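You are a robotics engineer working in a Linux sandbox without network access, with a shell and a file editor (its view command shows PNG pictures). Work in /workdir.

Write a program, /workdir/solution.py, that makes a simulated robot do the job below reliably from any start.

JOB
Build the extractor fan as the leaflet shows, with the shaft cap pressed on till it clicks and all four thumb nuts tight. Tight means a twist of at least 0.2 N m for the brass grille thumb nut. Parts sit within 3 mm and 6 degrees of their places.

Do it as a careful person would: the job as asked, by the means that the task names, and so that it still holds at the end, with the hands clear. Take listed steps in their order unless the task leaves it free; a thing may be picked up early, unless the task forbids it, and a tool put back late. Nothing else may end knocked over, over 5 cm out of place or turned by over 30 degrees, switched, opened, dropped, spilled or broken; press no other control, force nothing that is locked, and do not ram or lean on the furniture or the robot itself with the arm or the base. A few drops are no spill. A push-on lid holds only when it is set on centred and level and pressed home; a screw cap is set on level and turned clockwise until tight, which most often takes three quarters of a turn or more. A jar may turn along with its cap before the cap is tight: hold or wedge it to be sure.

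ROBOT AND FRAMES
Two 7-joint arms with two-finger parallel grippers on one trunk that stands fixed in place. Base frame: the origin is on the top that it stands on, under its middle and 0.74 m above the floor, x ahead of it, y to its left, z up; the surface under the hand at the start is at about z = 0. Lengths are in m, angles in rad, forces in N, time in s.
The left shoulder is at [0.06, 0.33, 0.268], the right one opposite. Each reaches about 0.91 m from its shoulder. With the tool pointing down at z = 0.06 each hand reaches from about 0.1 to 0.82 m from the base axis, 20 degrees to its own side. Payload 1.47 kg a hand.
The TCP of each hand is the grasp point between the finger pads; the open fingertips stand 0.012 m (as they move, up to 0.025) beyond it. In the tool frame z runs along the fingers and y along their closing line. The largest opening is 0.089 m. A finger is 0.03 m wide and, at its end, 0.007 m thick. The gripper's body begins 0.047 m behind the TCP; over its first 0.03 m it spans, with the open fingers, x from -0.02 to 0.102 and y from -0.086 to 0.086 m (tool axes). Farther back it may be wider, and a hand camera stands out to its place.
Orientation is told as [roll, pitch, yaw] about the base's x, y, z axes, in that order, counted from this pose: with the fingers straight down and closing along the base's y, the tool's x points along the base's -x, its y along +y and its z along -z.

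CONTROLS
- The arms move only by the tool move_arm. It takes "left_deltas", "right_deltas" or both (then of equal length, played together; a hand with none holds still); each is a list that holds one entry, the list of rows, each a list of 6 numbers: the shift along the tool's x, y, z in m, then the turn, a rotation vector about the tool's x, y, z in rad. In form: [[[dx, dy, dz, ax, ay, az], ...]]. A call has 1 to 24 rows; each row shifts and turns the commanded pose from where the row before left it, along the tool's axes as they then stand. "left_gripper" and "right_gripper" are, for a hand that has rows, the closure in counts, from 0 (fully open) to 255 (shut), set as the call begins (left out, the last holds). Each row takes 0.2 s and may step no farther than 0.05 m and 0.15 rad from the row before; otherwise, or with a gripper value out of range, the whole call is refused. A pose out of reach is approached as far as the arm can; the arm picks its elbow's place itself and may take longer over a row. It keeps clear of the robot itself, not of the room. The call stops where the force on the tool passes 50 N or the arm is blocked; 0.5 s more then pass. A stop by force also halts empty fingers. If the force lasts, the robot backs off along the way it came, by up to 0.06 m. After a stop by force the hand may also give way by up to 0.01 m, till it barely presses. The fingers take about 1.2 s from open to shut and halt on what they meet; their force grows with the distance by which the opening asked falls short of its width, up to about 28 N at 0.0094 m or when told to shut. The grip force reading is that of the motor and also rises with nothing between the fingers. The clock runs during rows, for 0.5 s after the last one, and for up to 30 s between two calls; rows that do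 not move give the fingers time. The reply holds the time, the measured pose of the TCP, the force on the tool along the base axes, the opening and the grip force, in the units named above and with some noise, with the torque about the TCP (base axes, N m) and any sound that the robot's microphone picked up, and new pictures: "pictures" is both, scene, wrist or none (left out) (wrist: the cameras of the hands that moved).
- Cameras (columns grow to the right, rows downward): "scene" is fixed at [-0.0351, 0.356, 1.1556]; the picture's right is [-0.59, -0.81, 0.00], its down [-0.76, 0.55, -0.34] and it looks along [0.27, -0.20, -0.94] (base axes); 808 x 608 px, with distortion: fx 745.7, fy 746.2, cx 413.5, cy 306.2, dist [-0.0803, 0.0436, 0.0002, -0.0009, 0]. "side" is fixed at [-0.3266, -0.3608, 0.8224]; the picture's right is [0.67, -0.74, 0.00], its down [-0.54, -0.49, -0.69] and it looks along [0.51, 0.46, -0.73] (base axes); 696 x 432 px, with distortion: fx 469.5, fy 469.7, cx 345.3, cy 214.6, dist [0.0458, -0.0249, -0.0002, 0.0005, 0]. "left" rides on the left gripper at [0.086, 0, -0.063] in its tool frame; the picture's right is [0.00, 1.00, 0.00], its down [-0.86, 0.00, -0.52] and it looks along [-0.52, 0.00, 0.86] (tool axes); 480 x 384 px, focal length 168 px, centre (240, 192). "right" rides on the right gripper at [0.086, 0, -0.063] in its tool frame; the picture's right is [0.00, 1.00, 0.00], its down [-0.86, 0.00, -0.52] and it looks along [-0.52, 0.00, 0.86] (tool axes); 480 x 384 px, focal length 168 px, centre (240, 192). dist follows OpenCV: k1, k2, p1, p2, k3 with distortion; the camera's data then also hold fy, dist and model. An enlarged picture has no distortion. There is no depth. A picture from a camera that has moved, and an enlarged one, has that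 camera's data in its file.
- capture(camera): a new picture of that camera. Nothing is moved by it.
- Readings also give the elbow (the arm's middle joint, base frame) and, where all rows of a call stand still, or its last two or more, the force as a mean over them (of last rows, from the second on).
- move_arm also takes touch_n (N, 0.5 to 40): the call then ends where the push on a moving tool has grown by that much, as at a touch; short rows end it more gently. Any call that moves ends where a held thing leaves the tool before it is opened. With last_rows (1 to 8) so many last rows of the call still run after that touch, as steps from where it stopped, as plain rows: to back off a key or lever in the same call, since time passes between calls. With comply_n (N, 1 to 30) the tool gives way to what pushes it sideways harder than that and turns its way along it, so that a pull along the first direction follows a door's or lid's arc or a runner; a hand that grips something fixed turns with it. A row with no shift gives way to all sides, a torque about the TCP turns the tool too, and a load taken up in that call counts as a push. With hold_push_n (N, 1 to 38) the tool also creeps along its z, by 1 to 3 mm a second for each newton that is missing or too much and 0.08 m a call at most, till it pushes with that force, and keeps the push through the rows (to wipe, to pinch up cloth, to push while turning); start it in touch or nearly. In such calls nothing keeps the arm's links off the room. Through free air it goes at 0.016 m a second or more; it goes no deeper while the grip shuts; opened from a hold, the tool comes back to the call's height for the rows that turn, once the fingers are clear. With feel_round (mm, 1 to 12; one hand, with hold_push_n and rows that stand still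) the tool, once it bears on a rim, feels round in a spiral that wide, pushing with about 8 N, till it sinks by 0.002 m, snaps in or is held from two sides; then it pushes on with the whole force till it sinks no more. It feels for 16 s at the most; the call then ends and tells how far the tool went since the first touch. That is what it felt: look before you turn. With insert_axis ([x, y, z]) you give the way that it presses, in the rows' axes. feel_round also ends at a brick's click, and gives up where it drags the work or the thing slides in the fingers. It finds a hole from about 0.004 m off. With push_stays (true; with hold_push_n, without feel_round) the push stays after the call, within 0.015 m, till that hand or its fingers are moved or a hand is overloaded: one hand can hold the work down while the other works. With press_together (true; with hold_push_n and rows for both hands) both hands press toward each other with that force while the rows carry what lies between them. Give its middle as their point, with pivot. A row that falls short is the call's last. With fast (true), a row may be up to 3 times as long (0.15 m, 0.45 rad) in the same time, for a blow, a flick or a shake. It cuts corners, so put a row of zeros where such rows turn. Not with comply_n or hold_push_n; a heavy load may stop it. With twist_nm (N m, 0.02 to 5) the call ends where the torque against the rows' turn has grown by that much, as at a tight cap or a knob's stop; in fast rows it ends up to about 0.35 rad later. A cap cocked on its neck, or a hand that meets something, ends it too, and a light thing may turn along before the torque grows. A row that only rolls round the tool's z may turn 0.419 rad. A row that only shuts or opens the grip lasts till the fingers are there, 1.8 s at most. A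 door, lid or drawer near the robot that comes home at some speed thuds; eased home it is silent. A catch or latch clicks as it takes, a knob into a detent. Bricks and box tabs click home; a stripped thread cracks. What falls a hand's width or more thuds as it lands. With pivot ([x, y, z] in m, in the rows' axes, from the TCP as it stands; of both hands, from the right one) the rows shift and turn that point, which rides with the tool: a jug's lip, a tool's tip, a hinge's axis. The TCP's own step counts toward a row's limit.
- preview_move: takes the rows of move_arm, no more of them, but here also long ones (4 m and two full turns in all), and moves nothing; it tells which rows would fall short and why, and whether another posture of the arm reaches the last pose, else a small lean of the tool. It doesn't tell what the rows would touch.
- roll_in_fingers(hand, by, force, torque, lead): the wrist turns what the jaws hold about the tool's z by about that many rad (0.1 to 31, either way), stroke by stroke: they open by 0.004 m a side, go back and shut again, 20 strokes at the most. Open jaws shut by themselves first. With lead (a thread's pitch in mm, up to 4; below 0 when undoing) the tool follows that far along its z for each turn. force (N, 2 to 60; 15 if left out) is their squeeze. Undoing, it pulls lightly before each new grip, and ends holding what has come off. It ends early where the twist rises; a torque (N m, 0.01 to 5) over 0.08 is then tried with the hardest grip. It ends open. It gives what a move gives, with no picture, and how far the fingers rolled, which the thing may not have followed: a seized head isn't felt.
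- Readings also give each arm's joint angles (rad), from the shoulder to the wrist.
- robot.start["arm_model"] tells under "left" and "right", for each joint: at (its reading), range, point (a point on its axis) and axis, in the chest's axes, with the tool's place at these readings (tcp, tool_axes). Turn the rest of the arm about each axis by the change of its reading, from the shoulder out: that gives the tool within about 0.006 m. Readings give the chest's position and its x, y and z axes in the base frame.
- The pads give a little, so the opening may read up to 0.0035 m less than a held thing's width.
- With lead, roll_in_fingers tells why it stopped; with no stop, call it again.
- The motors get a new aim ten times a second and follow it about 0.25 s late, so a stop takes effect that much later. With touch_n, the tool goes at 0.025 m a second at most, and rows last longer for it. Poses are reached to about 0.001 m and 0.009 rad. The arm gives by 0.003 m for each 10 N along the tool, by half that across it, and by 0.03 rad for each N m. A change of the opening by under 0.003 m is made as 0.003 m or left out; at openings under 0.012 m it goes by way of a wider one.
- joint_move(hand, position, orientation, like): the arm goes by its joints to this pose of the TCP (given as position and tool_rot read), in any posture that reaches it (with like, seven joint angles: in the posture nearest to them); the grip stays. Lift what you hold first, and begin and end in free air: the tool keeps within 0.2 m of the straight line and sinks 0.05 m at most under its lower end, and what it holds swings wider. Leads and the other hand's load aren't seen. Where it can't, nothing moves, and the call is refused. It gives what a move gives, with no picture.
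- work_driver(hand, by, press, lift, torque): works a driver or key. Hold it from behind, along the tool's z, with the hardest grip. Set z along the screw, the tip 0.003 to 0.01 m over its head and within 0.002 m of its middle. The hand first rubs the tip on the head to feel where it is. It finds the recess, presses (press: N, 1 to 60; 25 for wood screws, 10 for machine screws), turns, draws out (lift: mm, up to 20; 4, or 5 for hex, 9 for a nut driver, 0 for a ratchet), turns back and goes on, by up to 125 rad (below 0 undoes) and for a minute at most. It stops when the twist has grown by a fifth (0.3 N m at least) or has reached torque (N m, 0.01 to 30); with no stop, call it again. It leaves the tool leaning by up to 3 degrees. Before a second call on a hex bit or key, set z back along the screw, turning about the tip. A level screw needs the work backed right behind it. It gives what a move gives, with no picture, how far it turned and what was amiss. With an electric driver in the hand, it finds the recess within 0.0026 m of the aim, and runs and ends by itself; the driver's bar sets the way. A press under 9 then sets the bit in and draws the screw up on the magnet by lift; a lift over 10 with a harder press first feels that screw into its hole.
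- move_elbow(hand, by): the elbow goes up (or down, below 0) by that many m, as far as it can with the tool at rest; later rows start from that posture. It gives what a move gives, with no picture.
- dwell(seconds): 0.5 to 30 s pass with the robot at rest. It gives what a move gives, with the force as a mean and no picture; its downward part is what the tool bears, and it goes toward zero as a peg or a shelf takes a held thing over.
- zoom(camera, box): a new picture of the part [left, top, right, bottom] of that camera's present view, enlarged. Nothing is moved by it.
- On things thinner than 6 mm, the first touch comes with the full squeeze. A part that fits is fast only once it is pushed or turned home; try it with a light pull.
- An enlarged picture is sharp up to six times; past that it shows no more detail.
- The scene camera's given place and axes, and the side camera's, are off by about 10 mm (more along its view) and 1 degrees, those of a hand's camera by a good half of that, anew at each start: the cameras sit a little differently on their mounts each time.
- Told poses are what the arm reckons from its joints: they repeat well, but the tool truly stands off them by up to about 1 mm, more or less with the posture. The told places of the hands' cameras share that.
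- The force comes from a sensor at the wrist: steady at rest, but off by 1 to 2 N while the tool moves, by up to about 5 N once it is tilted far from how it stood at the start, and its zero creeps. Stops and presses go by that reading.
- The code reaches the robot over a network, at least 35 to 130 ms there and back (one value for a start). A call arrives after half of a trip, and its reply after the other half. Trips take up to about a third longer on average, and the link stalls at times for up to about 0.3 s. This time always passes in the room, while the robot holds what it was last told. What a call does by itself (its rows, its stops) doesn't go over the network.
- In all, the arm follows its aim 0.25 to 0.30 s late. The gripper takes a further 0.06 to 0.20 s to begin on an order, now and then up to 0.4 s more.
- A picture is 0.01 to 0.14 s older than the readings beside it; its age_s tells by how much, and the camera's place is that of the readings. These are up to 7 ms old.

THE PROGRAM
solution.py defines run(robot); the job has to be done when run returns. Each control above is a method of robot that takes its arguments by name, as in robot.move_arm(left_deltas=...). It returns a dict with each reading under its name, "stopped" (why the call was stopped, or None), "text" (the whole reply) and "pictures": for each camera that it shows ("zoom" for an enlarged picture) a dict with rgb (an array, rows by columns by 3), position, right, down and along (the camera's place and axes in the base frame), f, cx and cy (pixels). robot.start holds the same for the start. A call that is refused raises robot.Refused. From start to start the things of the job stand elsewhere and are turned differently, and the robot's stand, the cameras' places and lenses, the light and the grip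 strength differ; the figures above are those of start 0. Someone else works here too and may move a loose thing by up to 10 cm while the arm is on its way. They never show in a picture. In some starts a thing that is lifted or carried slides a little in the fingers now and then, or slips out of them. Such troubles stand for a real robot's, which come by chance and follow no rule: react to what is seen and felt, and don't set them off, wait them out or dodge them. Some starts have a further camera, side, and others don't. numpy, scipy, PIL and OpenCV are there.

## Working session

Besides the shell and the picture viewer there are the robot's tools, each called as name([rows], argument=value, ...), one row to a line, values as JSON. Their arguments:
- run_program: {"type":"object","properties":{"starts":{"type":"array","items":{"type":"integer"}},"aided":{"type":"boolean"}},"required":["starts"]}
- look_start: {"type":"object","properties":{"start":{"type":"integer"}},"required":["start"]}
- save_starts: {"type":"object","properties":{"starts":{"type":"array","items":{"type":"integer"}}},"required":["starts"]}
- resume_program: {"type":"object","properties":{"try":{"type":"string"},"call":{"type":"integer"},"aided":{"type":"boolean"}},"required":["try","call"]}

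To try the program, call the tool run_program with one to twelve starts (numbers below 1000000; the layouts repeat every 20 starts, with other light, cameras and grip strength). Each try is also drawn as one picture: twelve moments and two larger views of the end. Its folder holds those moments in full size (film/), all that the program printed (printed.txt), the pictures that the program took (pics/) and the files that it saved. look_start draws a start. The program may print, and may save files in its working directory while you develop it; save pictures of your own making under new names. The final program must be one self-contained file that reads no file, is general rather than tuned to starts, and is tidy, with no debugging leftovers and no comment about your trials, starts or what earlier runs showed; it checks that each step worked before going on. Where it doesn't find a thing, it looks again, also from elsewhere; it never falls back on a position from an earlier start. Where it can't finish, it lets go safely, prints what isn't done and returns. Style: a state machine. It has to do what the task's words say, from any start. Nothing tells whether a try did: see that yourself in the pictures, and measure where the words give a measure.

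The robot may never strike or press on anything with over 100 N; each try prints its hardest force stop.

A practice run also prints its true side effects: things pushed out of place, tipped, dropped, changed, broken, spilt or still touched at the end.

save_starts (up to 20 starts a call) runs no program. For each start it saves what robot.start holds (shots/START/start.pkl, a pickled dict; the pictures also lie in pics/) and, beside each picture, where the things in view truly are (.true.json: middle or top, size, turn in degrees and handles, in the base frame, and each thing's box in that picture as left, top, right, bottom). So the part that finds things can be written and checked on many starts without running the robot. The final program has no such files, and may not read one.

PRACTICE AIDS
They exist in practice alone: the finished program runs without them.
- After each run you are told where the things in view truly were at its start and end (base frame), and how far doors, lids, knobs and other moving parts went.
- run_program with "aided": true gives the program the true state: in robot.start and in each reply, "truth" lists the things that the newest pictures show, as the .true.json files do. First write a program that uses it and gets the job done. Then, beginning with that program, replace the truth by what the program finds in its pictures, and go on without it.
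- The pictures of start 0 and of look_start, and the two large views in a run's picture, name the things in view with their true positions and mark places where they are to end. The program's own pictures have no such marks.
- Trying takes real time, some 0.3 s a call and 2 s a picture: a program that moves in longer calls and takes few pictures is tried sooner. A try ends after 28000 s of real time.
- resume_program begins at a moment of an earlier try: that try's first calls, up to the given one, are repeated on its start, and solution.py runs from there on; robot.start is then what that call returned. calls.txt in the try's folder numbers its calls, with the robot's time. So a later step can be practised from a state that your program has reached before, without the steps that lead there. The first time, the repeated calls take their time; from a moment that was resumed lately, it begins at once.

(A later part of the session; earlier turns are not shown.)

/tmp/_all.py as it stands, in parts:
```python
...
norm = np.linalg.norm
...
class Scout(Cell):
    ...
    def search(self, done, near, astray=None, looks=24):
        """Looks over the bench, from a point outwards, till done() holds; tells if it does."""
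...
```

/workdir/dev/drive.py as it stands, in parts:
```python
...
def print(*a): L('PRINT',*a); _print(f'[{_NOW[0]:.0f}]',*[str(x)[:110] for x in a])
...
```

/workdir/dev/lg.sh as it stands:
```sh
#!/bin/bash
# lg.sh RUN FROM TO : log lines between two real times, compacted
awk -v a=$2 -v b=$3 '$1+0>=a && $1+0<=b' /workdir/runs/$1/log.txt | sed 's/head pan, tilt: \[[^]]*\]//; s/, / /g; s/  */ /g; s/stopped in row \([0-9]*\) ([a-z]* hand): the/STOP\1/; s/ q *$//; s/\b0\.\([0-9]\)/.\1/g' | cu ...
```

View /workdir/v/a.png

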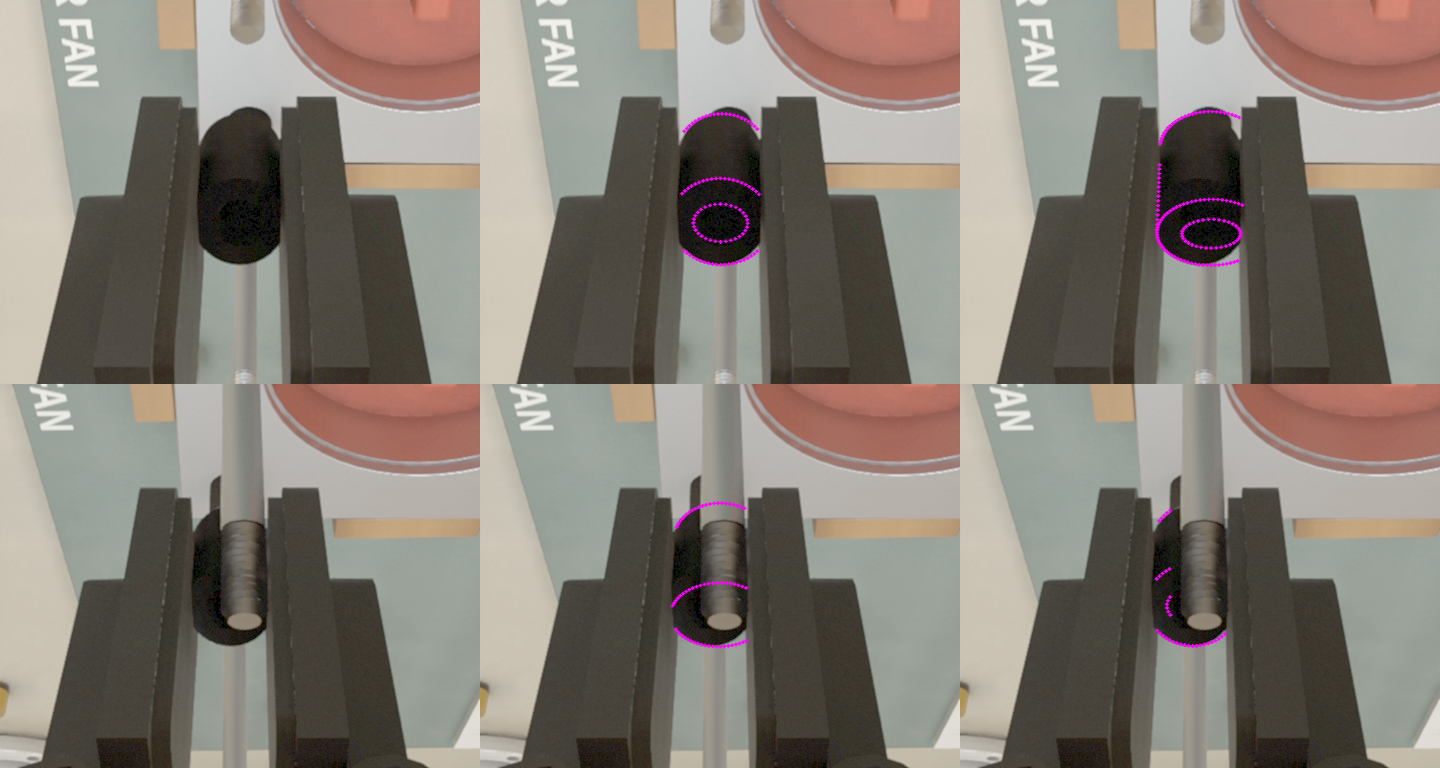

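```bash
cd /workdir; dev/lg.sh 027_start2006 3092 3500 150 | grep "==\|see_on\|pick\|refit\|recogn\|PRINT\|touch\|push\|fit grip\|in hand\|F \[.*w .01" | grep -v "== find\|== rec" | cut -c1-135 | head -36; python3 - <<'E'
import re,glob,numpy as np,collections
D=collections.defaultdict(list)
for f in glob.glob('runs/02[2-7]_*/log.txt'):
    if '024_start1013' in f: continue
    state=''; last=None
    for l in open(f):
        m=re.match(r'\s*\d+ == (\w+) (\w+)',l)
        if m:
            if m.group(1)=='fit': last=None
            elif m.group(1)!='check': last=None
            state=m.group(1); kind=m.group(2)
        m=re.search(r'fit_held .* -> \w+\[([^\]]*)\]',l)
        if m and state=='fit': last=np.array(m.group(1).split(),float)
        m=re.search(r' see_on_fan \w+ \(\w+\[([^\]]*)\]',l)
        if m and last is not None:
            D[kind].append((round(np.linalg.norm((np.array(m.group(1).split(),float)-last)[:2])*1000,1),f[5:18])); last=None
for k,v in D.items():
    v.sort(); print(k,len(v),np.median([x[0] for x in v]),[float(x[0]) for x in v[-6:]],v[-1][1],v[-2][1])
E
sed -n '/^def is_there/,/^def squashed/p' src/35_find.py
```

```text
 3092 PRINT FIND: there is no way to take the grommet
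 3121 recognise grommet [ .3374 -.0377 .138 ] grommet[ .3453 -.0536 .1458] t0.94 y-.01 s0.79 no truth
 3124 recognise grommet [.3507 .1695 .022 ] grommet[.3686 .1524 .0246] t1.12 y0.14 s0.84 no truth
 3145 recognise grommet [ .4296 -.274 .0045] grommet[ .4309 -.2775 .033 ] t1.65 y-.01 s0.84 no truth
 3147 recognise grommet [.2431 .027 .045 ] grommet[.2434 .0136 .0505] t0.79 y-.01 s0.78 no truth
 3149 recognise grommet [ .2833 -.0347 .109 ] grommet[ .2903 -.0541 .1181] t0.79 y-.01 s0.80 no truth
 3149 recognise grommet [ .3015 -.0627 .138 ] grommet[ .3056 -.0791 .1431] t0.79 y-.01 s0.80 no truth
 3205 pick right grommet[.2434 .0136 .0505] t0.79 y-.01 pitch .75 pinch [ 6. -0. 24.] False
 3205 == approach grommet t=1741.2 call=1004
 3217 recognise grommet [.2413 .0215 .0448] None 
 3217 refit right grommet[.2434 .0136 .0505] t0.79 y-.01 -> None
 3310 recognise grommet [.2242 .1659 .074 ] grommet[.2216 .1691 .0572] t0.09 y-.00 s0.94 no truth
 3315 recognise grommet [.3611 .0646 .045 ] grommet[.3751 .0497 .0651] t1.21 y0.19 s0.85 no truth
 3316 recognise grommet [.3708 .0511 .074 ] grommet[.3828 .0404 .0893] t1.20 y0.18 s0.83 no truth
 3317 recognise grommet [.3824 .0349 .109 ] grommet[.3925 .0275 .1151] t1.20 y0.18 s0.82 no truth
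 3324 recognise grommet [.3761 .0109 .109 ] grommet[.3907 .0295 .1102] t1.20 y0.18 s0.83 no truth
 3392 pick right grommet[.2216 .1691 .0572] t0.09 y-.00 pitch .3 pinch [ 0. 0. 21.5] True
 3392 == approach grommet t=1871.7 call=1057
 3401 refit right grommet[.2216 .1691 .0572] t0.09 y-.00 -> grommet[.2217 .1681 .0566] t0.10 y-.00
 3417 pick right grommet[.2217 .1681 .0566] t0.10 y-.00 pitch .3 pinch [-0. 0. 21.5] True
 3417 == grip grommet t=1871.7 call=1064
 3432 fit grip grommet[.2218 .1683 .057 ] t0.09 y-.00 s0.93 moved [0. .1 .4] no truth
 3433 touch right P[.2229 .1769 .0829] -> .0000
 3436 #1069 1900.4 mo r [.2228 .1768 .0835] [-.028 -.391 -1.609] F [-.1 .2 -.2] T .0 w .0155
 3441 #1070 1902.6 mo r [.2224 .1774 .2066] [-.028 -.391 -1.609] F [-.1 -.1 -.2] T .0 w .0155
 3441 in hand True [-.3 -.4 -0. ] [27.9 1.3 90. ] no truth
 3441 == fit grommet t=1902.6 call=1071
 3445 #1072 1905.2 jo r [.3169 .0158 .2071] [-.015 -.314 -2.08] F [-.1 .3 -.3] T .01 w .0155 q [1.0 .1 -.1 1.9 -.0 1.4 -.1]
 3445 in hand True [-.2 .1 -0. ] [-.5 -.2 -1.1] no truth
 3448 #1075 1907.3 mo r [.3408 .0564 .2084] [-.014 -.309 -2.08] F [.1 -.2 -.1] T -.02 w .0155
 3448 in hand True [ .1 .3 -0. ] [-.2 .3 .5] no truth
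 3451 #1077 1909.2 mo r [.3402 .0579 .1858] [-.026 -.316 -2.079] F [.1 .2 .0] T .01 w .0155
 3451 touch right P[.3403 .0579 .186 ] -> .0000
 3452 #1078 1910.1 mo r [.3405 .0582 .1824] [-.026 -.314 -2.079] F [-.3 .1 -.3] T .01 w .0155
 3452 touch right P[.3403 .0579 .182 ] -> .0000
 3453 #1079 1911.0 mo r [.3404 .0582 .1789] [-.026 -.316 -2.079] F [-.2 .0 .0] T .01 w .0155
flap 34 0.6 [0.8, 0.9, 0.9, 1.0, 1.1, 1.4] 027_start2001 027_start2002
grommet 137 0.6 [1.4, 1.7, 1.8, 2.9, 3.7, 10.0] 027_start2006 027_start2008
motor 34 0.6499999999999999 [1.0, 1.0, 1.0, 1.0, 1.2, 2.9] 027_start2008 024_start1008
cap 36 0.7 [1.2, 1.2, 1.3, 2.0, 10.0, 17.3] 022_start84/l 022_start86/l
sleeve 138 0.5 [1.0, 1.0, 1.1, 1.2, 1.2, 2.1] 024_start1019 027_start2012
grille 34 0.5 [0.8, 0.9, 0.9, 0.9, 0.9, 1.3] 022_start92/l 026_start1013
nut 140 0.4 [0.9, 1.0, 1.1, 1.2, 1.3, 1.8] 027_start2008 027_start2013
def is_there(view, fit):
    thing = fit.thing
    return (fit.score > thing.kind.score and view.share_shown(thing) > 0.6 and
            Patch.of_part(view, thing.middle, thing.kind).colour_share(thing) > COLOUR_SHARE)


def recognise(view, kind, seed):
    """The fit of the part of that kind which lies at a seed, or None."""
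    seed = view.on_level(view.project(likely_poses(view, kind, seed)[0].middle), seed[2])
    guesses = likely_poses(view, kind, seed)
    standing = [guess for guess in guesses[4:] if guess.pose.tilt < 0.01][:1]
    fits = []
    for batch in (guesses[:4] + standing, guesses[4:28 if kind.shape.radius < 0.02 else 8]):
        fits += [fit_part(view, guess, min(kind.shape.radius / 7, 0.008)) for guess in batch]
        best = max(fits, key=lambda fit: (edge_marks([view], fit.thing) - 0.55).sum())
        if best.score < 0.5 or best.score > 0.88 and best.thing.pose.tilt < 0.1:
            break
    return best if is_there(view, best) else None


def right_way_round(view, fit):
    """Turns a cap over if need be: only its dark hole tells the one end from the other."""
    thing = fit.thing
    facing = thing.pose.axis @ unit(view.camera.p - thing.middle)
    if thing.kind is not CAP or abs(facing) < 0.4:
        return fit
    rings = np.multiply.outer((0.002, 0.0065), [heading(a) for a in around(12)])
    tone = sample(view.tone, view.project(thing.pose.out(rings + Z * 0.012 * (facing > 0))))
    inner, outer = np.median(tone.sum(2), axis=1)
    if (inner < 0.62 * outer) == (facing < 0):
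        return fit
    over = thing.pose.turned(np.pi * thing.pose.R[:, 0], thing.pose.out(Z * 0.006))
    return fit_part(view, thing.at(over), 0.002)


def set_straight(view, fit, floor, fan, levels):
    """A part stood upright on one of the levels if the view allows, and not sunk in the floor."""
    thing = fit.thing
    if thing.kind.either_end and thing.pose.tilt > np.pi / 2:
        thing = thing.at(thing.pose.turned(np.pi * thing.pose.R[:, 0], thing.middle))
    for level in sorted(levels, key=lambda z: abs(z - thing.foot)):
        if thing.pose.tilt > 0.35 or abs(level - thing.foot) > 0.012:
            break
        middle = view.on_level(view.project(thing.middle), level + thing.shape.centre[2])
        stood = thing.at(upright(middle - thing.shape.centre, thing.pose.yaw))
        stood, score, _ = fit_edges([view], stood, leeway((0.002, 0.002, 0), (0, 0, 0.05)), 0.002)
        if score > fit.score - 0.08 and abs(least_gap([stood], floor + fan)) < 0.0015:
            return stood
    sight = view.camera.p - thing.middle
    sunk = -0.0007 - least_gap([thing], floor)
    return thing.at(thing.pose.shifted(sight / sight[2] * max(sunk, 0)))


def squashed(held, tool, opening):
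```

```bash
cd /workdir && wc -l src/*.py && cat src/50_job.py
```

```text
    21 src/00_head.py
   315 src/10_geometry.py
   124 src/20_parts.py
   206 src/30_vision.py
   202 src/35_find.py
   385 src/40_arm.py
   268 src/45_cell.py
   150 src/47_scout.py
   318 src/48_plan.py
   420 src/50_job.py
  2409 total
# ---------------------------------------------------------------- the job

State = enum.Enum("State", "SET_UP NEXT_PART FIND DRAG APPROACH GRIP SET_DOWN FIT CHECK PRESS "
                           "SCREW RECOVER WITHDRAW DONE")

PRESS_FORCE = 41
TWIST_STEP = 0.08
STEPS_PER_PART = 90
SETBACKS_PER_PART = 10


def is_tight(torques):
    """Whether a nut has twice borne well over 0.2 N m; less will do if the grip gives no more."""
    enough = np.interp(len(torques), (20, 50), (0.29, 0.24))
    return torques[-1] > enough and sum(torque > enough - 0.02 for torque in torques) > 1


class Job(Planner):
    """The state machine. Each state is a method of that name, which gives the next state."""

    def __init__(self, robot):
        super().__init__(robot)
        self.kind = None            # the kind of part whose turn it is
        self.arm = self.arms[0]     # the arm that works on it
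        self.pick = None            # how it, or a part in its way, is to be taken
        self.placed = None          # the part, once it is on the fan
        self.fastened = False       # whether it is pressed home or tight
        self.to_turn = 0.0          # how far a nut is still expected to run freely
        self.last_seen = None
        self.steps = self.setbacks = 0

    def run(self):
        state = State.SET_UP
        while state is not State.DONE:
            self.steps += 1
            if self.steps > STEPS_PER_PART:
                state = State.WITHDRAW
            try:
                state = getattr(self, state.name.lower())()
            except (Setback, self.robot.Refused) as trouble:
                print(f"{state.name}: {trouble}")
                self.setbacks += 1
                if state is State.WITHDRAW:
                    state = State.DONE
                else:
                    state = State.RECOVER if self.setbacks <= SETBACKS_PER_PART else State.WITHDRAW
        left = [f"{kind.name} x{self.bench.unfitted(kind)}" for kind in LEAFLET_ORDER
                if self.bench.unfitted(kind)]
        print("Not fitted: " + ", ".join(left) if left else "The fan is built.")

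    # ---- states

    def set_up(self):
        bench = self.bench
        self.locate_frame()
        for arm in self.arms:
            self.calibrate(arm)
        self.last_seen = bench.frame.p
        self.search(lambda: all(map(bench.all_found, LEAFLET_ORDER)), self.last_seen)
        bench.fixtures += [Thing(PEG, sleeve.pose) for sleeve in bench.lying(SLEEVE)
                           if sleeve.pose.tilt < 0.1]
        return State.NEXT_PART

    def next_part(self):
        self.kind = next(filter(self.bench.unfitted, LEAFLET_ORDER), None)
        self.placed, self.fastened, self.to_turn, self.failed = None, False, 0.0, []
        for arm in self.arms:
            arm.refusals.clear()
        self.steps = self.setbacks = 0
        return State.FIND if self.kind else State.WITHDRAW

    def find(self):
        bench, kind = self.bench, self.kind
        astray = kind if self.setbacks else None
        self.search(lambda: bench.all_found(kind), self.last_seen, astray, 3)
        if not self.search(lambda: bench.lying(kind), self.last_seen, kind, 30):
            bench.phantoms.clear()
            raise Setback(f"no {kind.name} is to be seen")
        parts = bench.lying(kind)
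        for part in parts:
            if self.miss(part) is not None:
                return self.judge(part)
        self.arm, self.pick = self.active, None
        for plans in (self.drags(parts if len(self.failed) > 3 else []), self.picks(parts),
                      self.drags(parts), self.picks(bench.neighbours(parts), aside=True)):
            self.pick = self.set_out(plans)
            if self.pick:
                self.arm, self.last_seen = self.pick.arm, self.pick.thing.middle
                return State.APPROACH if self.pick.load else State.DRAG
        for part in parts:
            bench.forget(part)
        raise Setback(f"there is no way to take the {kind.name}")

    def drag(self):
        arm, (_, start, end, _), _, _, thing, _, _ = self.pick
        seen = self.refit(arm, thing)
        self.failed.append(start)
        if seen and norm(seen.middle - thing.middle) < 0.004:
            tool = start.shifted(seen.middle - thing.middle)
            arm.move(backed(tool, NEAR), touch_n=5)
            if arm.touch(tool.shifted(Z * 0.004)) == 0:
                arm.touch(tool.shifted(-Z * 0.005), 3)
            arm.wipe(end.p - start.p)
            arm.move(backed(arm.tool, HOVER))
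            self.failed.clear()
            self.bench.forget(seen)
            self.scan(arm)
        return State.FIND

    def approach(self):
        def there(plan):
            return (plan.arm is arm and norm(plan.tools[0].p - here.p) < 0.025
                    and here.turn_to(plan.tools[0]) < 0.35)

        arm, thing = self.pick.arm, self.pick.thing
        self.arm, self.last_seen, here = arm, thing.middle, arm.tool
        self.scan(arm)
        thing, planned = self.refit(arm, thing), self.pick.tools[1]
        self.pick = thing and self.set_out(self.picks([thing], thing.kind is not self.kind), there)
        if self.pick and there(self.pick):
            return State.GRIP
        self.failed.append(planned)
        return State.APPROACH if self.pick and len(self.failed) < 4 else State.FIND

    def grip(self):
        arm, (hover, planned, *way_up), _, _, thing, load, direct = self.pick
        kind = thing.kind
        self.failed.append(planned)
        arm.move(hover)
        arm.move(backed(planned, NEAR), touch_n=5)
        fit = fit_edges([self.close_up(arm, thing)], thing,
                        leeway((0.0015, 0.0015, 0.0005), (0.015, 0.015, 0.03)), 0.002)
        if fit.score < kind.score - 0.12:
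            arm.move(hover)
            return State.APPROACH
        tool = fit.thing.pose @ thing.pose.inv() @ planned
        if arm.touch(tool) > 0.0025:
            raise Setback(f"the fingers met something on their way to the {kind.name}")
        if arm.stopped:
            arm.nudge(Z * 0.001)
        arm.grip(0)
        if not -0.004 - kind.gives < arm.opening - kind.width < 0.004:
            if sum(norm(pose.p - planned.p) < 0.015 for pose in self.failed) > 1:
                self.bench.phantoms.append(thing)
                self.bench.forget(thing)
            raise Setback(f"the fingers did not close on the {kind.name}")
        self.bench.forget(thing)
        arm.load = load.at(load.pose.shifted(arm.tool.into(tool.p) * (1, 0, 1)))
        for pose in way_up[:-1]:
            arm.move(tool.shifted(pose.p - planned.p))
        arm.rise(way_up[-1].p[2])
        self.look_in_hand()
        self.failed.clear()
        return State.FIT if direct else State.SET_DOWN

    def set_down(self):
        arm = self.arm
        plan = self.set_out(self.set_downs(arm, arm.load))
        if not plan:
            raise Setback(f"there is no way to put the {arm.load.kind.name} down")
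        down = plan.tools[1]
        arm.move(down.shifted(Z * 0.03))
        arm.touch(down, 3)
        part = arm.held
        self.let_go(plan.opening)
        self.bench.note(part)
        self.last_seen = part.middle
        return State.FIND

    def fit(self):
        arm, kind = self.arm, self.kind
        plan = self.set_out(self.fittings(arm, arm.load))
        if not plan:
            return State.SET_DOWN
        self.look_in_hand()
        survey = self.survey(arm)
        self.locate_fan([survey])
        snaps = arm.snaps
        for attempt in range(3):
            if not self.well_held():
                raise Setback(f"the {kind.name} has slid in the fingers")
            arm.move(self.aim(CARRY if attempt == 0 else kind.entry + 0.015))
            if attempt == 0 and kind.entry + 0.03 < CARRY:
                arm.move(self.aim(kind.entry + 0.015))
            self.locate_fan([survey, self.look_in_hand()])
            for above in (0.008, 0.004, 0.001):
                arm.touch(self.aim(kind.entry + above))
            if self.insert(attempt > 0):
                self.placed, self.fastened = arm.held, arm.snaps > snaps
                self.to_turn = 2 * np.pi * NUT.short / LEAD
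                self.let_go(plan.opening)
                return State.CHECK
            arm.move(arm.tool.shifted(Z * (kind.entry + 0.015 - self.height())))
        raise Setback(f"the {kind.name} does not go on")

    def check(self):
        bench, kind = self.bench, self.kind
        spin = (bench.frame.inv() @ self.placed.pose).yaw
        highest = 0 if self.fastened or kind is GROMMET else kind.short
        arm, used = self.active, []
        for _ in range(3):
            guesses = [kind.at(bench.frame @ upright(bench.seat(kind) + Z * z, spin))
                       for z in np.arange(0, highest + 0.005, 0.006)]
            guesses += [self.placed] * (kind in PRESS_FITS and not self.fastened)
            point = guesses[-1].middle
            if used or norm(flat(arm.tool.p - point)) > 0.05:
                arm = self.visit(point, 0.13, used)
            if not arm:
                break
            used.append(arm.tool)
            part = self.see_on_fan(arm, guesses)
            if part:
                return self.judge(part)
        if self.fastened:
            return self.judge(kind.at(bench.frame @ upright(bench.seat(kind), spin)))
        self.placed, self.last_seen = None, bench.frame.p
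        raise Setback(f"the {kind.name} is not in its place")

    def press(self):
        part, kind = self.placed, self.kind
        height = part.shape.points[:, 2].max()
        plan = self.come_over(part.pose.p + Z * height, 0.011 if kind is IMPELLER else 0.0)
        arm, top, snaps = self.arm, plan.tools[1], plan.arm.snaps
        home = self.bench.frame.p[2] + kind.seat + height + fingertip(plan.opening)
        arm.move(top.shifted(Z * 0.012))
        arm.touch(Pose(flat(top.p) + Z * (home - 0.002), top.R), 3)
        reached = arm.push(home - 0.004, PRESS_FORCE, home + 0.0015 if kind is IMPELLER else 0)
        self.fastened = arm.snaps > snaps or abs(reached - home) < 0.002
        arm.rise(CLEAR)
        arm.grip(0.04)
        return State.CHECK

    def screw(self):
        nut = self.placed
        spot = flat(self.bench.frame.into(nut.pose.p)) + Z * (NUT.seat + 0.0055)
        plan = self.come_over(self.bench.frame.out(spot), NUT_OPENING)
        arm, place = self.arm, plan.tools[1].p
        if arm.touch(plan.tools[1]) > 0.002:
            raise Setback("the fingers met something on their way to the nut")
        idle, torques, self.to_turn = [arm.torque[2]], [], max(self.to_turn, 0)
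        while not self.fastened and len(idle) < 40 and self.to_turn > -45 and len(torques) < 70:
            back = len(self.sweep(arm, arm.posture, -1, nut)) * ROLL_STEP
            arm.roll(-max(back - 0.2 * (len(idle) % 3), 0), NUT_OPENING, place)
            if arm.stopped and LOST not in arm.stopped:
                raise Setback(f"the {arm.hand} hand was stopped: {arm.stopped}")
            idle.append(arm.torque[2])
            ahead = len(self.sweep(arm, arm.posture, 1, nut)) * ROLL_STEP
            ahead -= self.run_down(ahead, place)
            for _ in range(min(int(ahead / TWIST_STEP), 16) if arm.stopped else 0):
                torques.append(arm.twist(TWIST_STEP) - np.mean(idle[-4:]))
                self.fastened = is_tight(torques)
                if self.fastened or len(torques) > 5 and max(np.abs(torques[-6:])) < 0.07:
                    break
        self.let_go(NUT_OPENING)
        if not self.fastened:
            raise Setback("the nut does not get tight")
        return State.CHECK

    def recover(self):
        arm = self.arm = self.arm if self.arm.load else self.active
        lost, self.last_seen = LOST in arm.stopped, arm.tool.p
        if arm.load and self.is_caught(arm.held):
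            self.placed = arm.held
        elif arm.load:
            seen = self.sees_load(arm)
            if not seen:
                arm.grip(0)
            if arm.opening > 0.005:
                arm.rise(max(CLEAR, arm.tool.p[2] + MAT_TOP + CARRY - arm.held.foot))
                go_on = seen and lost and self.pick and self.pick.direct
                return State.FIT if go_on else State.SET_DOWN
        self.let_go(min(max(arm.opening + 0.008, 0.03), FULL_OPENING))
        if not self.kind:
            return State.SET_UP
        return State.CHECK if self.placed else State.FIND

    def withdraw(self):
        arm = self.arm
        if arm.load:
            try:
                self.set_down()
            except (Setback, self.robot.Refused):
                arm.touch(arm.tool.shifted(-Z * arm.held.foot), 3)
                self.let_go(arm.opening + 0.012)
        for arm in (self.active, self.other(self.active)):
            arm.rise(CLEAR + 0.03)
            if least_gap(arm.bulk(), self.bench.fan(), 0.15) < 0.15:
                self.park(arm, self.bench.fan())
        return State.DONE

    # ---- steps that the states share

    def come_over(self, point, opening):
        """Brings a hand over the placed part, ready to lower its fingertips to a point."""
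        plan = self.set_out(self.descents(self.placed, point, opening))
        if not plan:
            raise Setback(f"there is no way to get at the {self.kind.name}")
        self.arm = plan.arm
        return plan

    def let_go(self, opening):
        self.arm.grip(opening)
        self.arm.load = None
        self.arm.rise(CLEAR)

    def sees_load(self, arm):
        """Updates how a part sits in the fingers; gives the view, or None if it does not show."""
        view = self.close_up(arm, arm.held)
        held = fit_held(view, arm.held, arm.tool, arm.opening)
        if held:
            arm.load = held.at(arm.tool.inv() @ held.pose)
            view.covers.append(held)
        return held and view

    def look_in_hand(self):
        view = self.sees_load(self.arm)
        if not view:
            raise Setback(f"the {self.arm.load.kind.name} does not show between the fingers")
        return view

    def well_held(self):
        """Whether the held part still sits straight and deep enough in the fingers to be fitted."""
        load, kind = self.arm.load, self.kind
        x, _, z = load.pose.out(Z * kind.pinch)
        return (angle(load.pose.axis, -Z) < STRAIGHT + 0.15 and abs(x) < 0.015
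                and -0.003 < fingertip(kind.width) - z < kind.pinch + 0.003)

    def aim(self, height):
        """The tool's pose, near its present one, that holds the part upright over its seat."""
        held, sides = self.bench.frame.inv() @ self.arm.held.pose, self.kind.sides
        spin = held.turned(tipping(held.axis, Z)).yaw
        if sides:
            spin -= wrap(spin, 2 * np.pi / sides)
        return self.over_seat(self.arm.load, spin, height)

    def height(self):
        """The held part's height above the frame."""
        return self.bench.frame.into(self.arm.held.pose.p)[2]

    def insert(self, by_feel):
        """Lowers the held part to where it is let go; tells whether it has gone on."""
        kind = self.kind
        end = kind.seat + kind.short - 0.001
        on = kind.entry - (0.003 if kind in FASTENERS else 0.008)
        self.lower(max(on - 0.005, end))
        if by_feel and self.height() > on:
            self.arm.feel()
        self.look_in_hand()
        if self.height() > on:
            return False
        if kind in PRESS_FITS and self.arm.held.pose.tilt > 0.05:
            self.arm.touch(self.aim(self.height()), 15)
        if self.height() > end + 0.004:
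            self.lower(end)
        return True

    def lower(self, height):
        """Lowers the held part to a height above the frame, pushing on where it catches."""
        arm, up = self.arm, self.bench.frame.axis
        floor = arm.tool.p[2] + height - self.height()
        for _ in range(4):
            if arm.touch(arm.tool.shifted(up * (floor - arm.tool.p[2]))) < 0.002:
                break
            touched = arm.tool.p[2]
            reached = arm.push(max(floor, touched - 0.008), 17 if self.kind in PRESS_FITS else 10)
            if reached > touched - 0.007:
                break

    def run_down(self, stroke, place):
        """Grips the nut and turns it by a stroke, or till it resists; gives the angle turned."""
        arm, turned = self.arm, 0.0
        arm.stopped = ""
        for step, most in ((0.41, self.to_turn - 4), (0.15, 3.3)):
            by = min(stroke - turned, most)
            if by > 0.1 and not arm.stopped:
                sunk = (turned + by) * LEAD / (2 * np.pi)
                turned += arm.roll(by, 0.0, place - Z * sunk, step, twist_nm=0.1)
                if abs(arm.opening - NUT.width) > 0.004:
                    raise Setback("the fingers did not close on the nut")
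        self.to_turn -= turned
        return turned

    def miss(self, part):
        """How far above its seat a part is, if it is otherwise in place; else None."""
        kind, pose = part.kind, self.bench.frame.inv() @ part.pose
        off = pose.p - self.bench.seat(kind)
        spin = wrap(pose.yaw, 2 * np.pi / kind.sides) if kind.sides else 0
        highest = 0.005 if kind is SLEEVE else 0.003
        if kind in FASTENERS:
            highest = kind.entry - kind.seat
        fits = (norm(off[:2]) < 0.003 and max(pose.tilt, abs(spin)) < 0.1
                and -0.004 < off[2] < highest)
        return off[2] if fits or self.is_caught(part) else None

    def is_caught(self, part):
        """Whether a part has begun to grip the shaft or a stud, so a pull would lift the fan."""
        if part.kind is not self.kind or part.kind not in FASTENERS:
            return False
        pose, seat = self.bench.frame.inv() @ part.pose, self.bench.seat(part.kind)
        return (norm(flat(pose.p - seat)) < 0.005 and pose.tilt < 0.4
                and seat[2] - 0.004 < pose.p[2] < part.kind.entry - 0.002)

    def judge(self, part):
        """Decides what a part on the fan still needs, and books it if it needs nothing."""
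        bench, kind, high = self.bench, part.kind, self.miss(part)
        bench.note(part)
        if high is None:
            self.placed, self.fastened = None, False
            print(f"CHECK: the {kind.name} sits askew")
            return State.FIND
        self.placed = part
        if kind in FASTENERS and (not self.fastened or high > 0.003):
            self.fastened = False
            return State.SCREW if kind is NUT else State.PRESS
        bench.book(part)
        return State.NEXT_PART


def run(robot):
    Job(robot).run()
```

```bash
cd /workdir && cat src/35_find.py && cat src/47_scout.py
```

```text
# ---------------------------------------------------------------- finding parts in pictures

COLOUR_SHARE = 0.45


class Patch:
    """A square of a picture, redrawn to scale on the level of its centre."""

    def __init__(self, view, centre, cell, half_width):
        self.eye, self.centre, self.cell = view.camera.p, centre, cell
        self.half = int(half_width / cell)
        steps = np.arange(-self.half, self.half + 1) * cell
        self.points = centre + np.stack(np.meshgrid(steps, steps, [0], indexing="ij"), -1)[:, :, 0]
        self.seen = view.shows(self.points.reshape(-1, 3)).reshape(self.points.shape[:2])
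        blur, uv = 0.4 * cell / view.pixel(centre), view.project(self.points)
        self.log = np.log(sample(cv2.GaussianBlur(view.tone, (0, 0), blur), uv) + 4)
        self.glare = sample(view.rgb, uv)[..., :2].min(2) > 235

    @classmethod
    def of_part(cls, view, middle, kind):
        radius = kind.shape.radius
        return cls(view, middle, min(radius / 16, 0.004), radius + min(2 * radius, 0.08))

    def cells(self, points):
        rays = points - self.eye
        on_level = self.eye + rays * (self.centre[2] - self.eye[2]) / np.minimum(rays[:, 2:], -1e-3)
        return np.clip((on_level - self.centre)[:, :2] / self.cell + self.half, 0, 2 * self.half)

    def behind(self, thing, grow=0.0):
        """The cells that lie within a thing's silhouette."""
        far = 3 * self.points.reshape(-1, 3) - 2 * self.eye
        return thing.hides(self.eye, far, grow).reshape(self.seen.shape)

    def ridges(self, image, width):
        """By how much the spots and streaks narrower than width stand out of an image."""
        disc = cv2.getStructuringElement(cv2.MORPH_ELLIPSE, (int(width / self.cell) | 1,) * 2)
        return cv2.morphologyEx(image, cv2.MORPH_TOPHAT, disc)

    def colour(self, name):
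        """The cells that have a part's colour; the mat counts as grey."""
        red, blue = self.log[..., 0] - self.log[..., 1], self.log[..., 2] - self.log[..., 1]
        light, warm = self.log.mean(2), red - blue
        if name == "red":
            found = red + 0.6 * blue > 0.25
        elif name == "yellow":
            found = (blue < -0.3) & (red > -0.1) & (red + 0.6 * blue < 0.25) | self.glare
        elif name == "green":
            found = (red < -0.25) & (blue < -0.15)
        elif name == "black":
            dim = np.minimum(light, np.percentile(light[self.seen], 35) if self.seen.any() else 0)
            found = (self.ridges(-dim, 0.028) > 0.22) & (np.abs(red) < 0.2) & (blue > -0.1)
        elif name == "blue":
            found = blue + 0.1 * np.minimum(self.ridges(-light, 0.075), 0.8) > 0.12
        elif name == "cream":
            found = ((self.ridges(warm, 0.024) + 0.5 * self.ridges(light, 0.024) > 0.15)
                     & (warm > 0.08) & (blue > -0.3) & (red < 0.3))
        else:
            found = (self.ridges(light, 0.05) > 0.15) & (np.abs(warm) < 0.17)
        return found & self.seen

    def grain(self):
        """The edges as complex numbers: twice the direction across them, and their clearness."""
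        dx, dy = np.gradient(cv2.GaussianBlur(self.log, (0, 0), 0.9), axis=(0, 1))
        return ((dx + 1j * dy) ** 2).sum(2) / ((dx ** 2 + dy ** 2).sum(2) + 0.003) * self.seen

    def colour_share(self, thing):
        """How much more of a part's colour lies on its main body than round it."""
        def share(cells):
            return (colour & cells).sum() / max((self.seen & cells).sum(), 1)

        colour, blot, pose = self.colour(thing.kind.colour), thing.kind.blot, thing.pose
        outside = [self.behind(thing, 0.5 * blot)]
        if thing.kind is SLEEVE and pose.tilt > 0.8:
            outside += [self.behind(thing.at(pose.shifted(d * pose.axis))) for d in (-0.02, 0.02)]
        body = self.behind(Thing(Shape(thing.shape.solids[0]), pose), -0.001)
        return share(body) - max(map(share, outside & ~self.behind(thing, 0.15 * blot)))

    def seeds(self, kind, free):
        """The points among the free cells where a part's colour gathers, the likeliest first."""
        colour = (self.colour(kind.colour) & free).astype(np.float32)
        share = cv2.GaussianBlur(colour, (0, 0), 0.7 * kind.blot / self.cell)
        around_it = cv2.dilate(share, np.ones((int(3 * kind.blot / self.cell) | 1,) * 2))
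        peaks = (share >= around_it) & (share > 0.3)
        seeds = []
        for point in self.points[peaks][np.argsort(-share[peaks])]:
            if all(norm(point - seed) > 2 * kind.blot for seed in seeds):
                seeds.append(point)
        return seeds


def likely_poses(view, kind, seed):
    """Slides a part's outline about a seed, in every attitude; gives the best matches first.

    The seed's height is that of the surface on which the part is taken to lie.
    """
    uv = view.project(seed)
    patch = Patch.of_part(view, view.on_level(uv, seed[2] + kind.shape.centre[2]), kind)
    slide = 18
    grain, colour = (sliding_window_view(np.pad(image, slide), (2 * slide + 1,) * 2)
                     for image in (patch.grain(), patch.colour(kind.colour)))
    body = kind.shape.solids[0].points
    body = 0.7 * body + 0.3 * body.mean(0)
    spacing = 2 * patch.cell / view.pixel(patch.centre)
    matches = []
    for attitude in kind.attitudes:
        thing = kind.at(Pose(R=attitude))
        middle = view.on_level(uv, seed[2] + thing.middle[2] - thing.foot)
        thing = kind.at(Pose(middle - thing.middle, attitude))
        points, tangents = view.outline(thing, spacing, whole=True)
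        at, inside = patch.cells(points), patch.cells(thing.pose.out(body))
        along = unit(patch.cells(points + 1e-4 * tangents) - at) @ (1, -1j)
        match = (np.tensordot(-along ** 2, grain[tuple(at.round().astype(int).T)], 1).real / len(at)
                 + 0.5 * colour[tuple(inside.round().astype(int).T)].mean(0))
        shift = np.array(np.unravel_index(match.argmax(), match.shape)) - slide
        matches.append((match.max(), thing.at(thing.pose.shifted(np.r_[shift * patch.cell, 0]))))
    return [thing for _, thing in sorted(matches, key=lambda match: -match[0])]


def fit_part(view, guess, off):
    """Fits a part that may be off by about so much across the line of sight."""
    sight = turn(tipping(Z, view.camera.p - guess.middle))
    swing = min(2 * off / guess.shape.radius, 0.2)
    return fit_edges([view], guess, leeway((off, off, 0.008), swing, sight), off)


def is_there(view, fit):
    thing = fit.thing
    return (fit.score > thing.kind.score and view.share_shown(thing) > 0.6 and
            Patch.of_part(view, thing.middle, thing.kind).colour_share(thing) > COLOUR_SHARE)


def recognise(view, kind, seed):
    """The fit of the part of that kind which lies at a seed, or None."""
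    seed = view.on_level(view.project(likely_poses(view, kind, seed)[0].middle), seed[2])
    guesses = likely_poses(view, kind, seed)
    standing = [guess for guess in guesses[4:] if guess.pose.tilt < 0.01][:1]
    fits = []
    for batch in (guesses[:4] + standing, guesses[4:28 if kind.shape.radius < 0.02 else 8]):
        fits += [fit_part(view, guess, min(kind.shape.radius / 7, 0.008)) for guess in batch]
        best = max(fits, key=lambda fit: (edge_marks([view], fit.thing) - 0.55).sum())
        if best.score < 0.5 or best.score > 0.88 and best.thing.pose.tilt < 0.1:
            break
    return best if is_there(view, best) else None


def right_way_round(view, fit):
    """Turns a cap over if need be: only its dark hole tells the one end from the other."""
    thing = fit.thing
    facing = thing.pose.axis @ unit(view.camera.p - thing.middle)
    if thing.kind is not CAP or abs(facing) < 0.4:
        return fit
    rings = np.multiply.outer((0.002, 0.0065), [heading(a) for a in around(12)])
    tone = sample(view.tone, view.project(thing.pose.out(rings + Z * 0.012 * (facing > 0))))
    inner, outer = np.median(tone.sum(2), axis=1)
    if (inner < 0.62 * outer) == (facing < 0):
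        return fit
    over = thing.pose.turned(np.pi * thing.pose.R[:, 0], thing.pose.out(Z * 0.006))
    return fit_part(view, thing.at(over), 0.002)


def set_straight(view, fit, floor, fan, levels):
    """A part stood upright on one of the levels if the view allows, and not sunk in the floor."""
    thing = fit.thing
    if thing.kind.either_end and thing.pose.tilt > np.pi / 2:
        thing = thing.at(thing.pose.turned(np.pi * thing.pose.R[:, 0], thing.middle))
    for level in sorted(levels, key=lambda z: abs(z - thing.foot)):
        if thing.pose.tilt > 0.35 or abs(level - thing.foot) > 0.012:
            break
        middle = view.on_level(view.project(thing.middle), level + thing.shape.centre[2])
        stood = thing.at(upright(middle - thing.shape.centre, thing.pose.yaw))
        stood, score, _ = fit_edges([view], stood, leeway((0.002, 0.002, 0), (0, 0, 0.05)), 0.002)
        if score > fit.score - 0.08 and abs(least_gap([stood], floor + fan)) < 0.0015:
            return stood
    sight = view.camera.p - thing.middle
    sunk = -0.0007 - least_gap([thing], floor)
    return thing.at(thing.pose.shifted(sight / sight[2] * max(sunk, 0)))


def squashed(held, tool, opening):
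    """A soft part as it looks between the fingers."""
    body, *rest = held.shape.solids
    shape = Shape(Squashed(body, min(1, (opening + 0.0014) / held.kind.width)), *rest)
    x, y, _ = tool.R[:, 1] @ held.pose.R
    return Thing(shape, held.pose @ upright((0, 0, 0), np.arctan2(-x, y)), held.kind)


def fit_held(view, held, tool, opening):
    """A part between the fingers, where it may have slid, as the view shows it; or None."""
    kind = held.kind
    if kind.gives:
        held = squashed(held, tool, opening)
    free = leeway((0.0008, 0.0003, 0.0001 if kind.gives else 0.0008), (0.01, 0.03, 0.04), tool.R)
    best = fit_edges([view], held, free, 0.002)
    if best.score < kind.score - (0.1 if kind.gives else 0):
        pinch = held.pose.out(Z * kind.pinch)
        free = leeway((0.003, 0.0005, 0.003), (0.02, 0.15, 0.1), tool.R)
        for x, z, swing in itertools.product((-1, 0, 1), repeat=3):
            slid = held.pose.turned(0.3 * swing * tool.R[:, 1], pinch)
            fit = fit_edges([view], held.at(slid.shifted(0.005 * tool.R @ (x, 0, z))), free, 0.003)
            if fit.score - 0.03 > best.score:
                best = fit
    return kind.at(best.thing.pose) if best.score > kind.score - 0.15 else None
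# ---------------------------------------------------------------- keeping track of the parts

FAN_LEVELS = MAT_TOP + vec(0.013, PLATE_TOP, 0.065, 0.1, 0.129)


class Scout(Cell):
    """A cell that finds the loose parts with its hand cameras."""

    def close_up(self, arm, thing):
        """An enlarged view of a loose part, or of where one may be."""
        view = self.view(arm, thing.middle, 1.3 * thing.shape.radius + 0.012)
        return view.without(lambda cover: cover.kind is thing.kind and overlap(cover, thing))

    def enter(self, view, fit):
        bench = self.bench
        thing = set_straight(view, right_way_round(view, fit), bench.floor, bench.fan(),
                             (0, MAT_TOP, *FAN_LEVELS))
        bench.note(thing)
        return thing

    def refit(self, arm, thing):
        """Looks closely at a known part; gives it as it lies now, or None if it is not there."""
        view = self.close_up(arm, thing)
        self.bench.forget(thing)
        fit = fit_part(view, thing, 0.002)
        plain = fit.score > 0.86 and view.share_shown(fit.thing) > 0.35
        if not plain and (fit.score < 0.8 or not is_there(view, fit)):
            seed = view.on_level(view.project(thing.middle), thing.foot)
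            fit = recognise(view, thing.kind, seed)
        return self.enter(view, fit) if fit else None

    def examine(self, arm, kind, seed, levels):
        """Looks closely at a patch of a part's colour, which may lie on any of the levels."""
        eye = arm.camera.p
        spots = [eye + (seed - eye) * (eye[2] - level) / (eye[2] - seed[2]) for level in levels]
        view = self.close_up(arm, kind.at(Pose(spots[0] - flat(kind.shape.centre))))
        fits = [fit for spot in spots for fit in [recognise(view, kind, spot)] if fit]
        fits = [fit for fit in fits if self.bench.can_hold(fit.thing)]
        return self.enter(view, max(fits, key=lambda fit: fit.score)) if fits else None

    def scan(self, arm, astray=None):
        """Updates the loose parts in a hand camera's view; astray may also lie on the fan."""
        bench, view = self.bench, self.view(arm)
        eye = view.camera.p
        sight = min(1.25 * eye[2], 0.36)
        for thing in bench.loose:
            alone = view.without(lambda cover: cover is thing)
            if (norm(flat(thing.middle - eye)) < sight and alone.share_shown(thing) > 0.8 and
                    Patch.of_part(alone, thing.middle, thing.kind).colour_share(thing) < 0.1):
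                self.refit(arm, thing)
        view.covers, fan = self.covers(looking=arm), bench.fan()
        bare = view.without(
            lambda cover: is_frame(cover) or cover.kind and cover not in bench.loose)
        floor = Patch(bare, flat(eye) + Z * MAT_TOP / 2, 0.002, sight)
        behind = [floor.behind(thing, 0.003) for thing in fan]
        on_fan = np.any(behind, axis=0) | floor.behind(Thing(FRAME, bench.frame))
        free = cv2.erode(floor.seen.astype(np.uint8), np.ones((3, 3))) > 0
        free &= bench.on_top(floor.points) & (norm(floor.points - floor.centre, axis=2) < sight)
        for kind in sorted(LEAFLET_ORDER, key=lambda kind: -kind.blot):
            areas = [(free & ~on_fan, [MAT_TOP / 2])] if bench.unfitted(kind) else []
            if kind is astray:
                alike = [cells for thing, cells in zip(fan, behind)
                         if thing.kind and thing.kind.colour == kind.colour]
                areas.append((floor.seen & on_fan & ~np.any(alike, axis=0), FAN_LEVELS))
            for area, levels in areas:
                for seed in floor.seeds(kind, area)[:8]:
                    if not any(thing.hides(eye, seed[None], 0.003)[0] for thing in bench.loose):
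                        self.examine(arm, kind, seed, levels)
        return lambda points: view.shows(points) & (norm(flat(points - eye), axis=1) < 0.85 * sight)

    def search(self, done, near, astray=None, looks=24):
        """Looks over the bench, from a point outwards, till done() holds; tells if it does."""
        grid = np.stack(np.meshgrid(np.arange(-0.33, 0.3, 0.025), np.arange(-0.6, 0.61, 0.025),
                                    [MAT_TOP]), -1).reshape(-1, 3)
        spots = self.bench.origin.out(grid)
        for thing in self.bench.fixtures + [arm.stand for arm in self.arms]:
            spots = spots[thing.shape.distance(thing.pose.into(spots)) > 0.015]
        hope = np.exp(-norm(flat(spots - near), axis=1) / 0.25)
        apart, used = cdist(spots, spots), []
        for _ in range(looks):
            if done():
                break
            best = np.argmax(np.exp(-(apart / 0.12) ** 2) @ hope * hope)
            arm = self.visit(spots[best], 0.25, used)
            if arm:
                used.append(arm.tool)
                shows = self.scan(arm, astray)
                hope[np.all([shows(spots + 0.015 * d) for d in (X, Y, -X, -Y)], 0)] *= 0.03
            hope[apart[best] < 0.04] *= 0.3
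        return done()

    def survey(self, arm):
        return self.view(arm, self.bench.frame.p + Z * 0.08, 0.13)

    def locate_fan(self, views):
        """Updates where the frame stands, as it has some play, and where the shaft is."""
        def fit_from(pose, kind, reach, free):
            """Fits the frame, or a part on it; gives the score and the frame's pose."""
            seat = Pose(Z * kind.seat) if kind else Pose()
            plain = [view.without(lambda cover: cover.kind is kind if kind else is_frame(cover))
                     for view in views]
            thing = kind.at(pose @ seat) if kind else Thing(FRAME, pose)
            fit = fit_edges(plain, thing, free, reach)
            return fit.score, fit.thing.pose @ seat.inv()

        def level(pose):
            return upright(flat(pose.p) + Z * MAT_TOP, pose.yaw)

        bench = self.bench
        guide = None if bench.unfitted(GRILLE) else GRILLE      # it hides most of the frame
        play = leeway((0.0015, 0.0015, 0.0007), (0, 0, 0.015))
        score, frame = max((fit_from(level(pose), guide, reach, play)
                            for pose, reach in ((bench.frame, 0.002), (bench.origin, 0.0035))),
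                           key=lambda fit: fit[0])
        if score < 0.75 or bench.frame.tilt > 0.01:     # it may have ridden up on the jig
            _, rough = fit_from(bench.frame, guide, 0.012, leeway((0.006, 0.006, 0.003), 0.04))
            better, astray = fit_from(rough, guide, 0.002, leeway(0.002, 0.015))
            if better > max(score + 0.05, 0.7) and astray.tilt > 0.02:
                score, frame = better, astray
        if score > 0.5 and guide:
            bench.frame = frame
            score, frame = fit_from(frame, None, 0.0008, leeway((0.0004, 0.0004, 0), (0, 0, 0.003)))
        if score > 0.5:
            bench.frame = frame
        if bench.fitted and bench.fitted[-1].kind in (MOTOR, IMPELLER):
            host = bench.fan()[-1]
            fit = fit_edges([view.without(lambda cover: cover.kind is host.kind) for view in views],
                            host, leeway((0.001, 0.001, 0), (0, 0, 0.03)), 0.002)
            if fit.score > 0.5:
                bench.fitted[-1] = host.at(bench.frame.inv() @ fit.thing.pose)

    def see_on_fan(self, arm, guesses):
        """Looks for a part at about one of some poses on the fan; gives it as it is, or None."""
        kind, point = guesses[0].kind, (guesses[0].middle + guesses[-1].middle) / 2
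        for stale in self.bench.lying(kind):
            if norm(flat(stale.middle - point)) < 0.01:
                self.bench.forget(stale)
        spread = norm(point - guesses[0].middle)
        view = self.view(arm, point, 1.3 * kind.shape.radius + 0.012 + spread)
        plain = view.without(lambda cover: is_frame(cover) and kind.count == 1)
        free = leeway((0.001, 0.001, 0.002), (0.02, 0.02, 0.06))
        fit = max((fit_edges([plain], guess, free, 0.003) for guess in guesses),
                  key=lambda fit: fit.score)
        if fit.score < kind.score - 0.12:
            return None
        views = [self.survey(arm), view]
        for view in views:
            view.covers.append(fit.thing)
        self.locate_fan(views)
        return fit.thing
```

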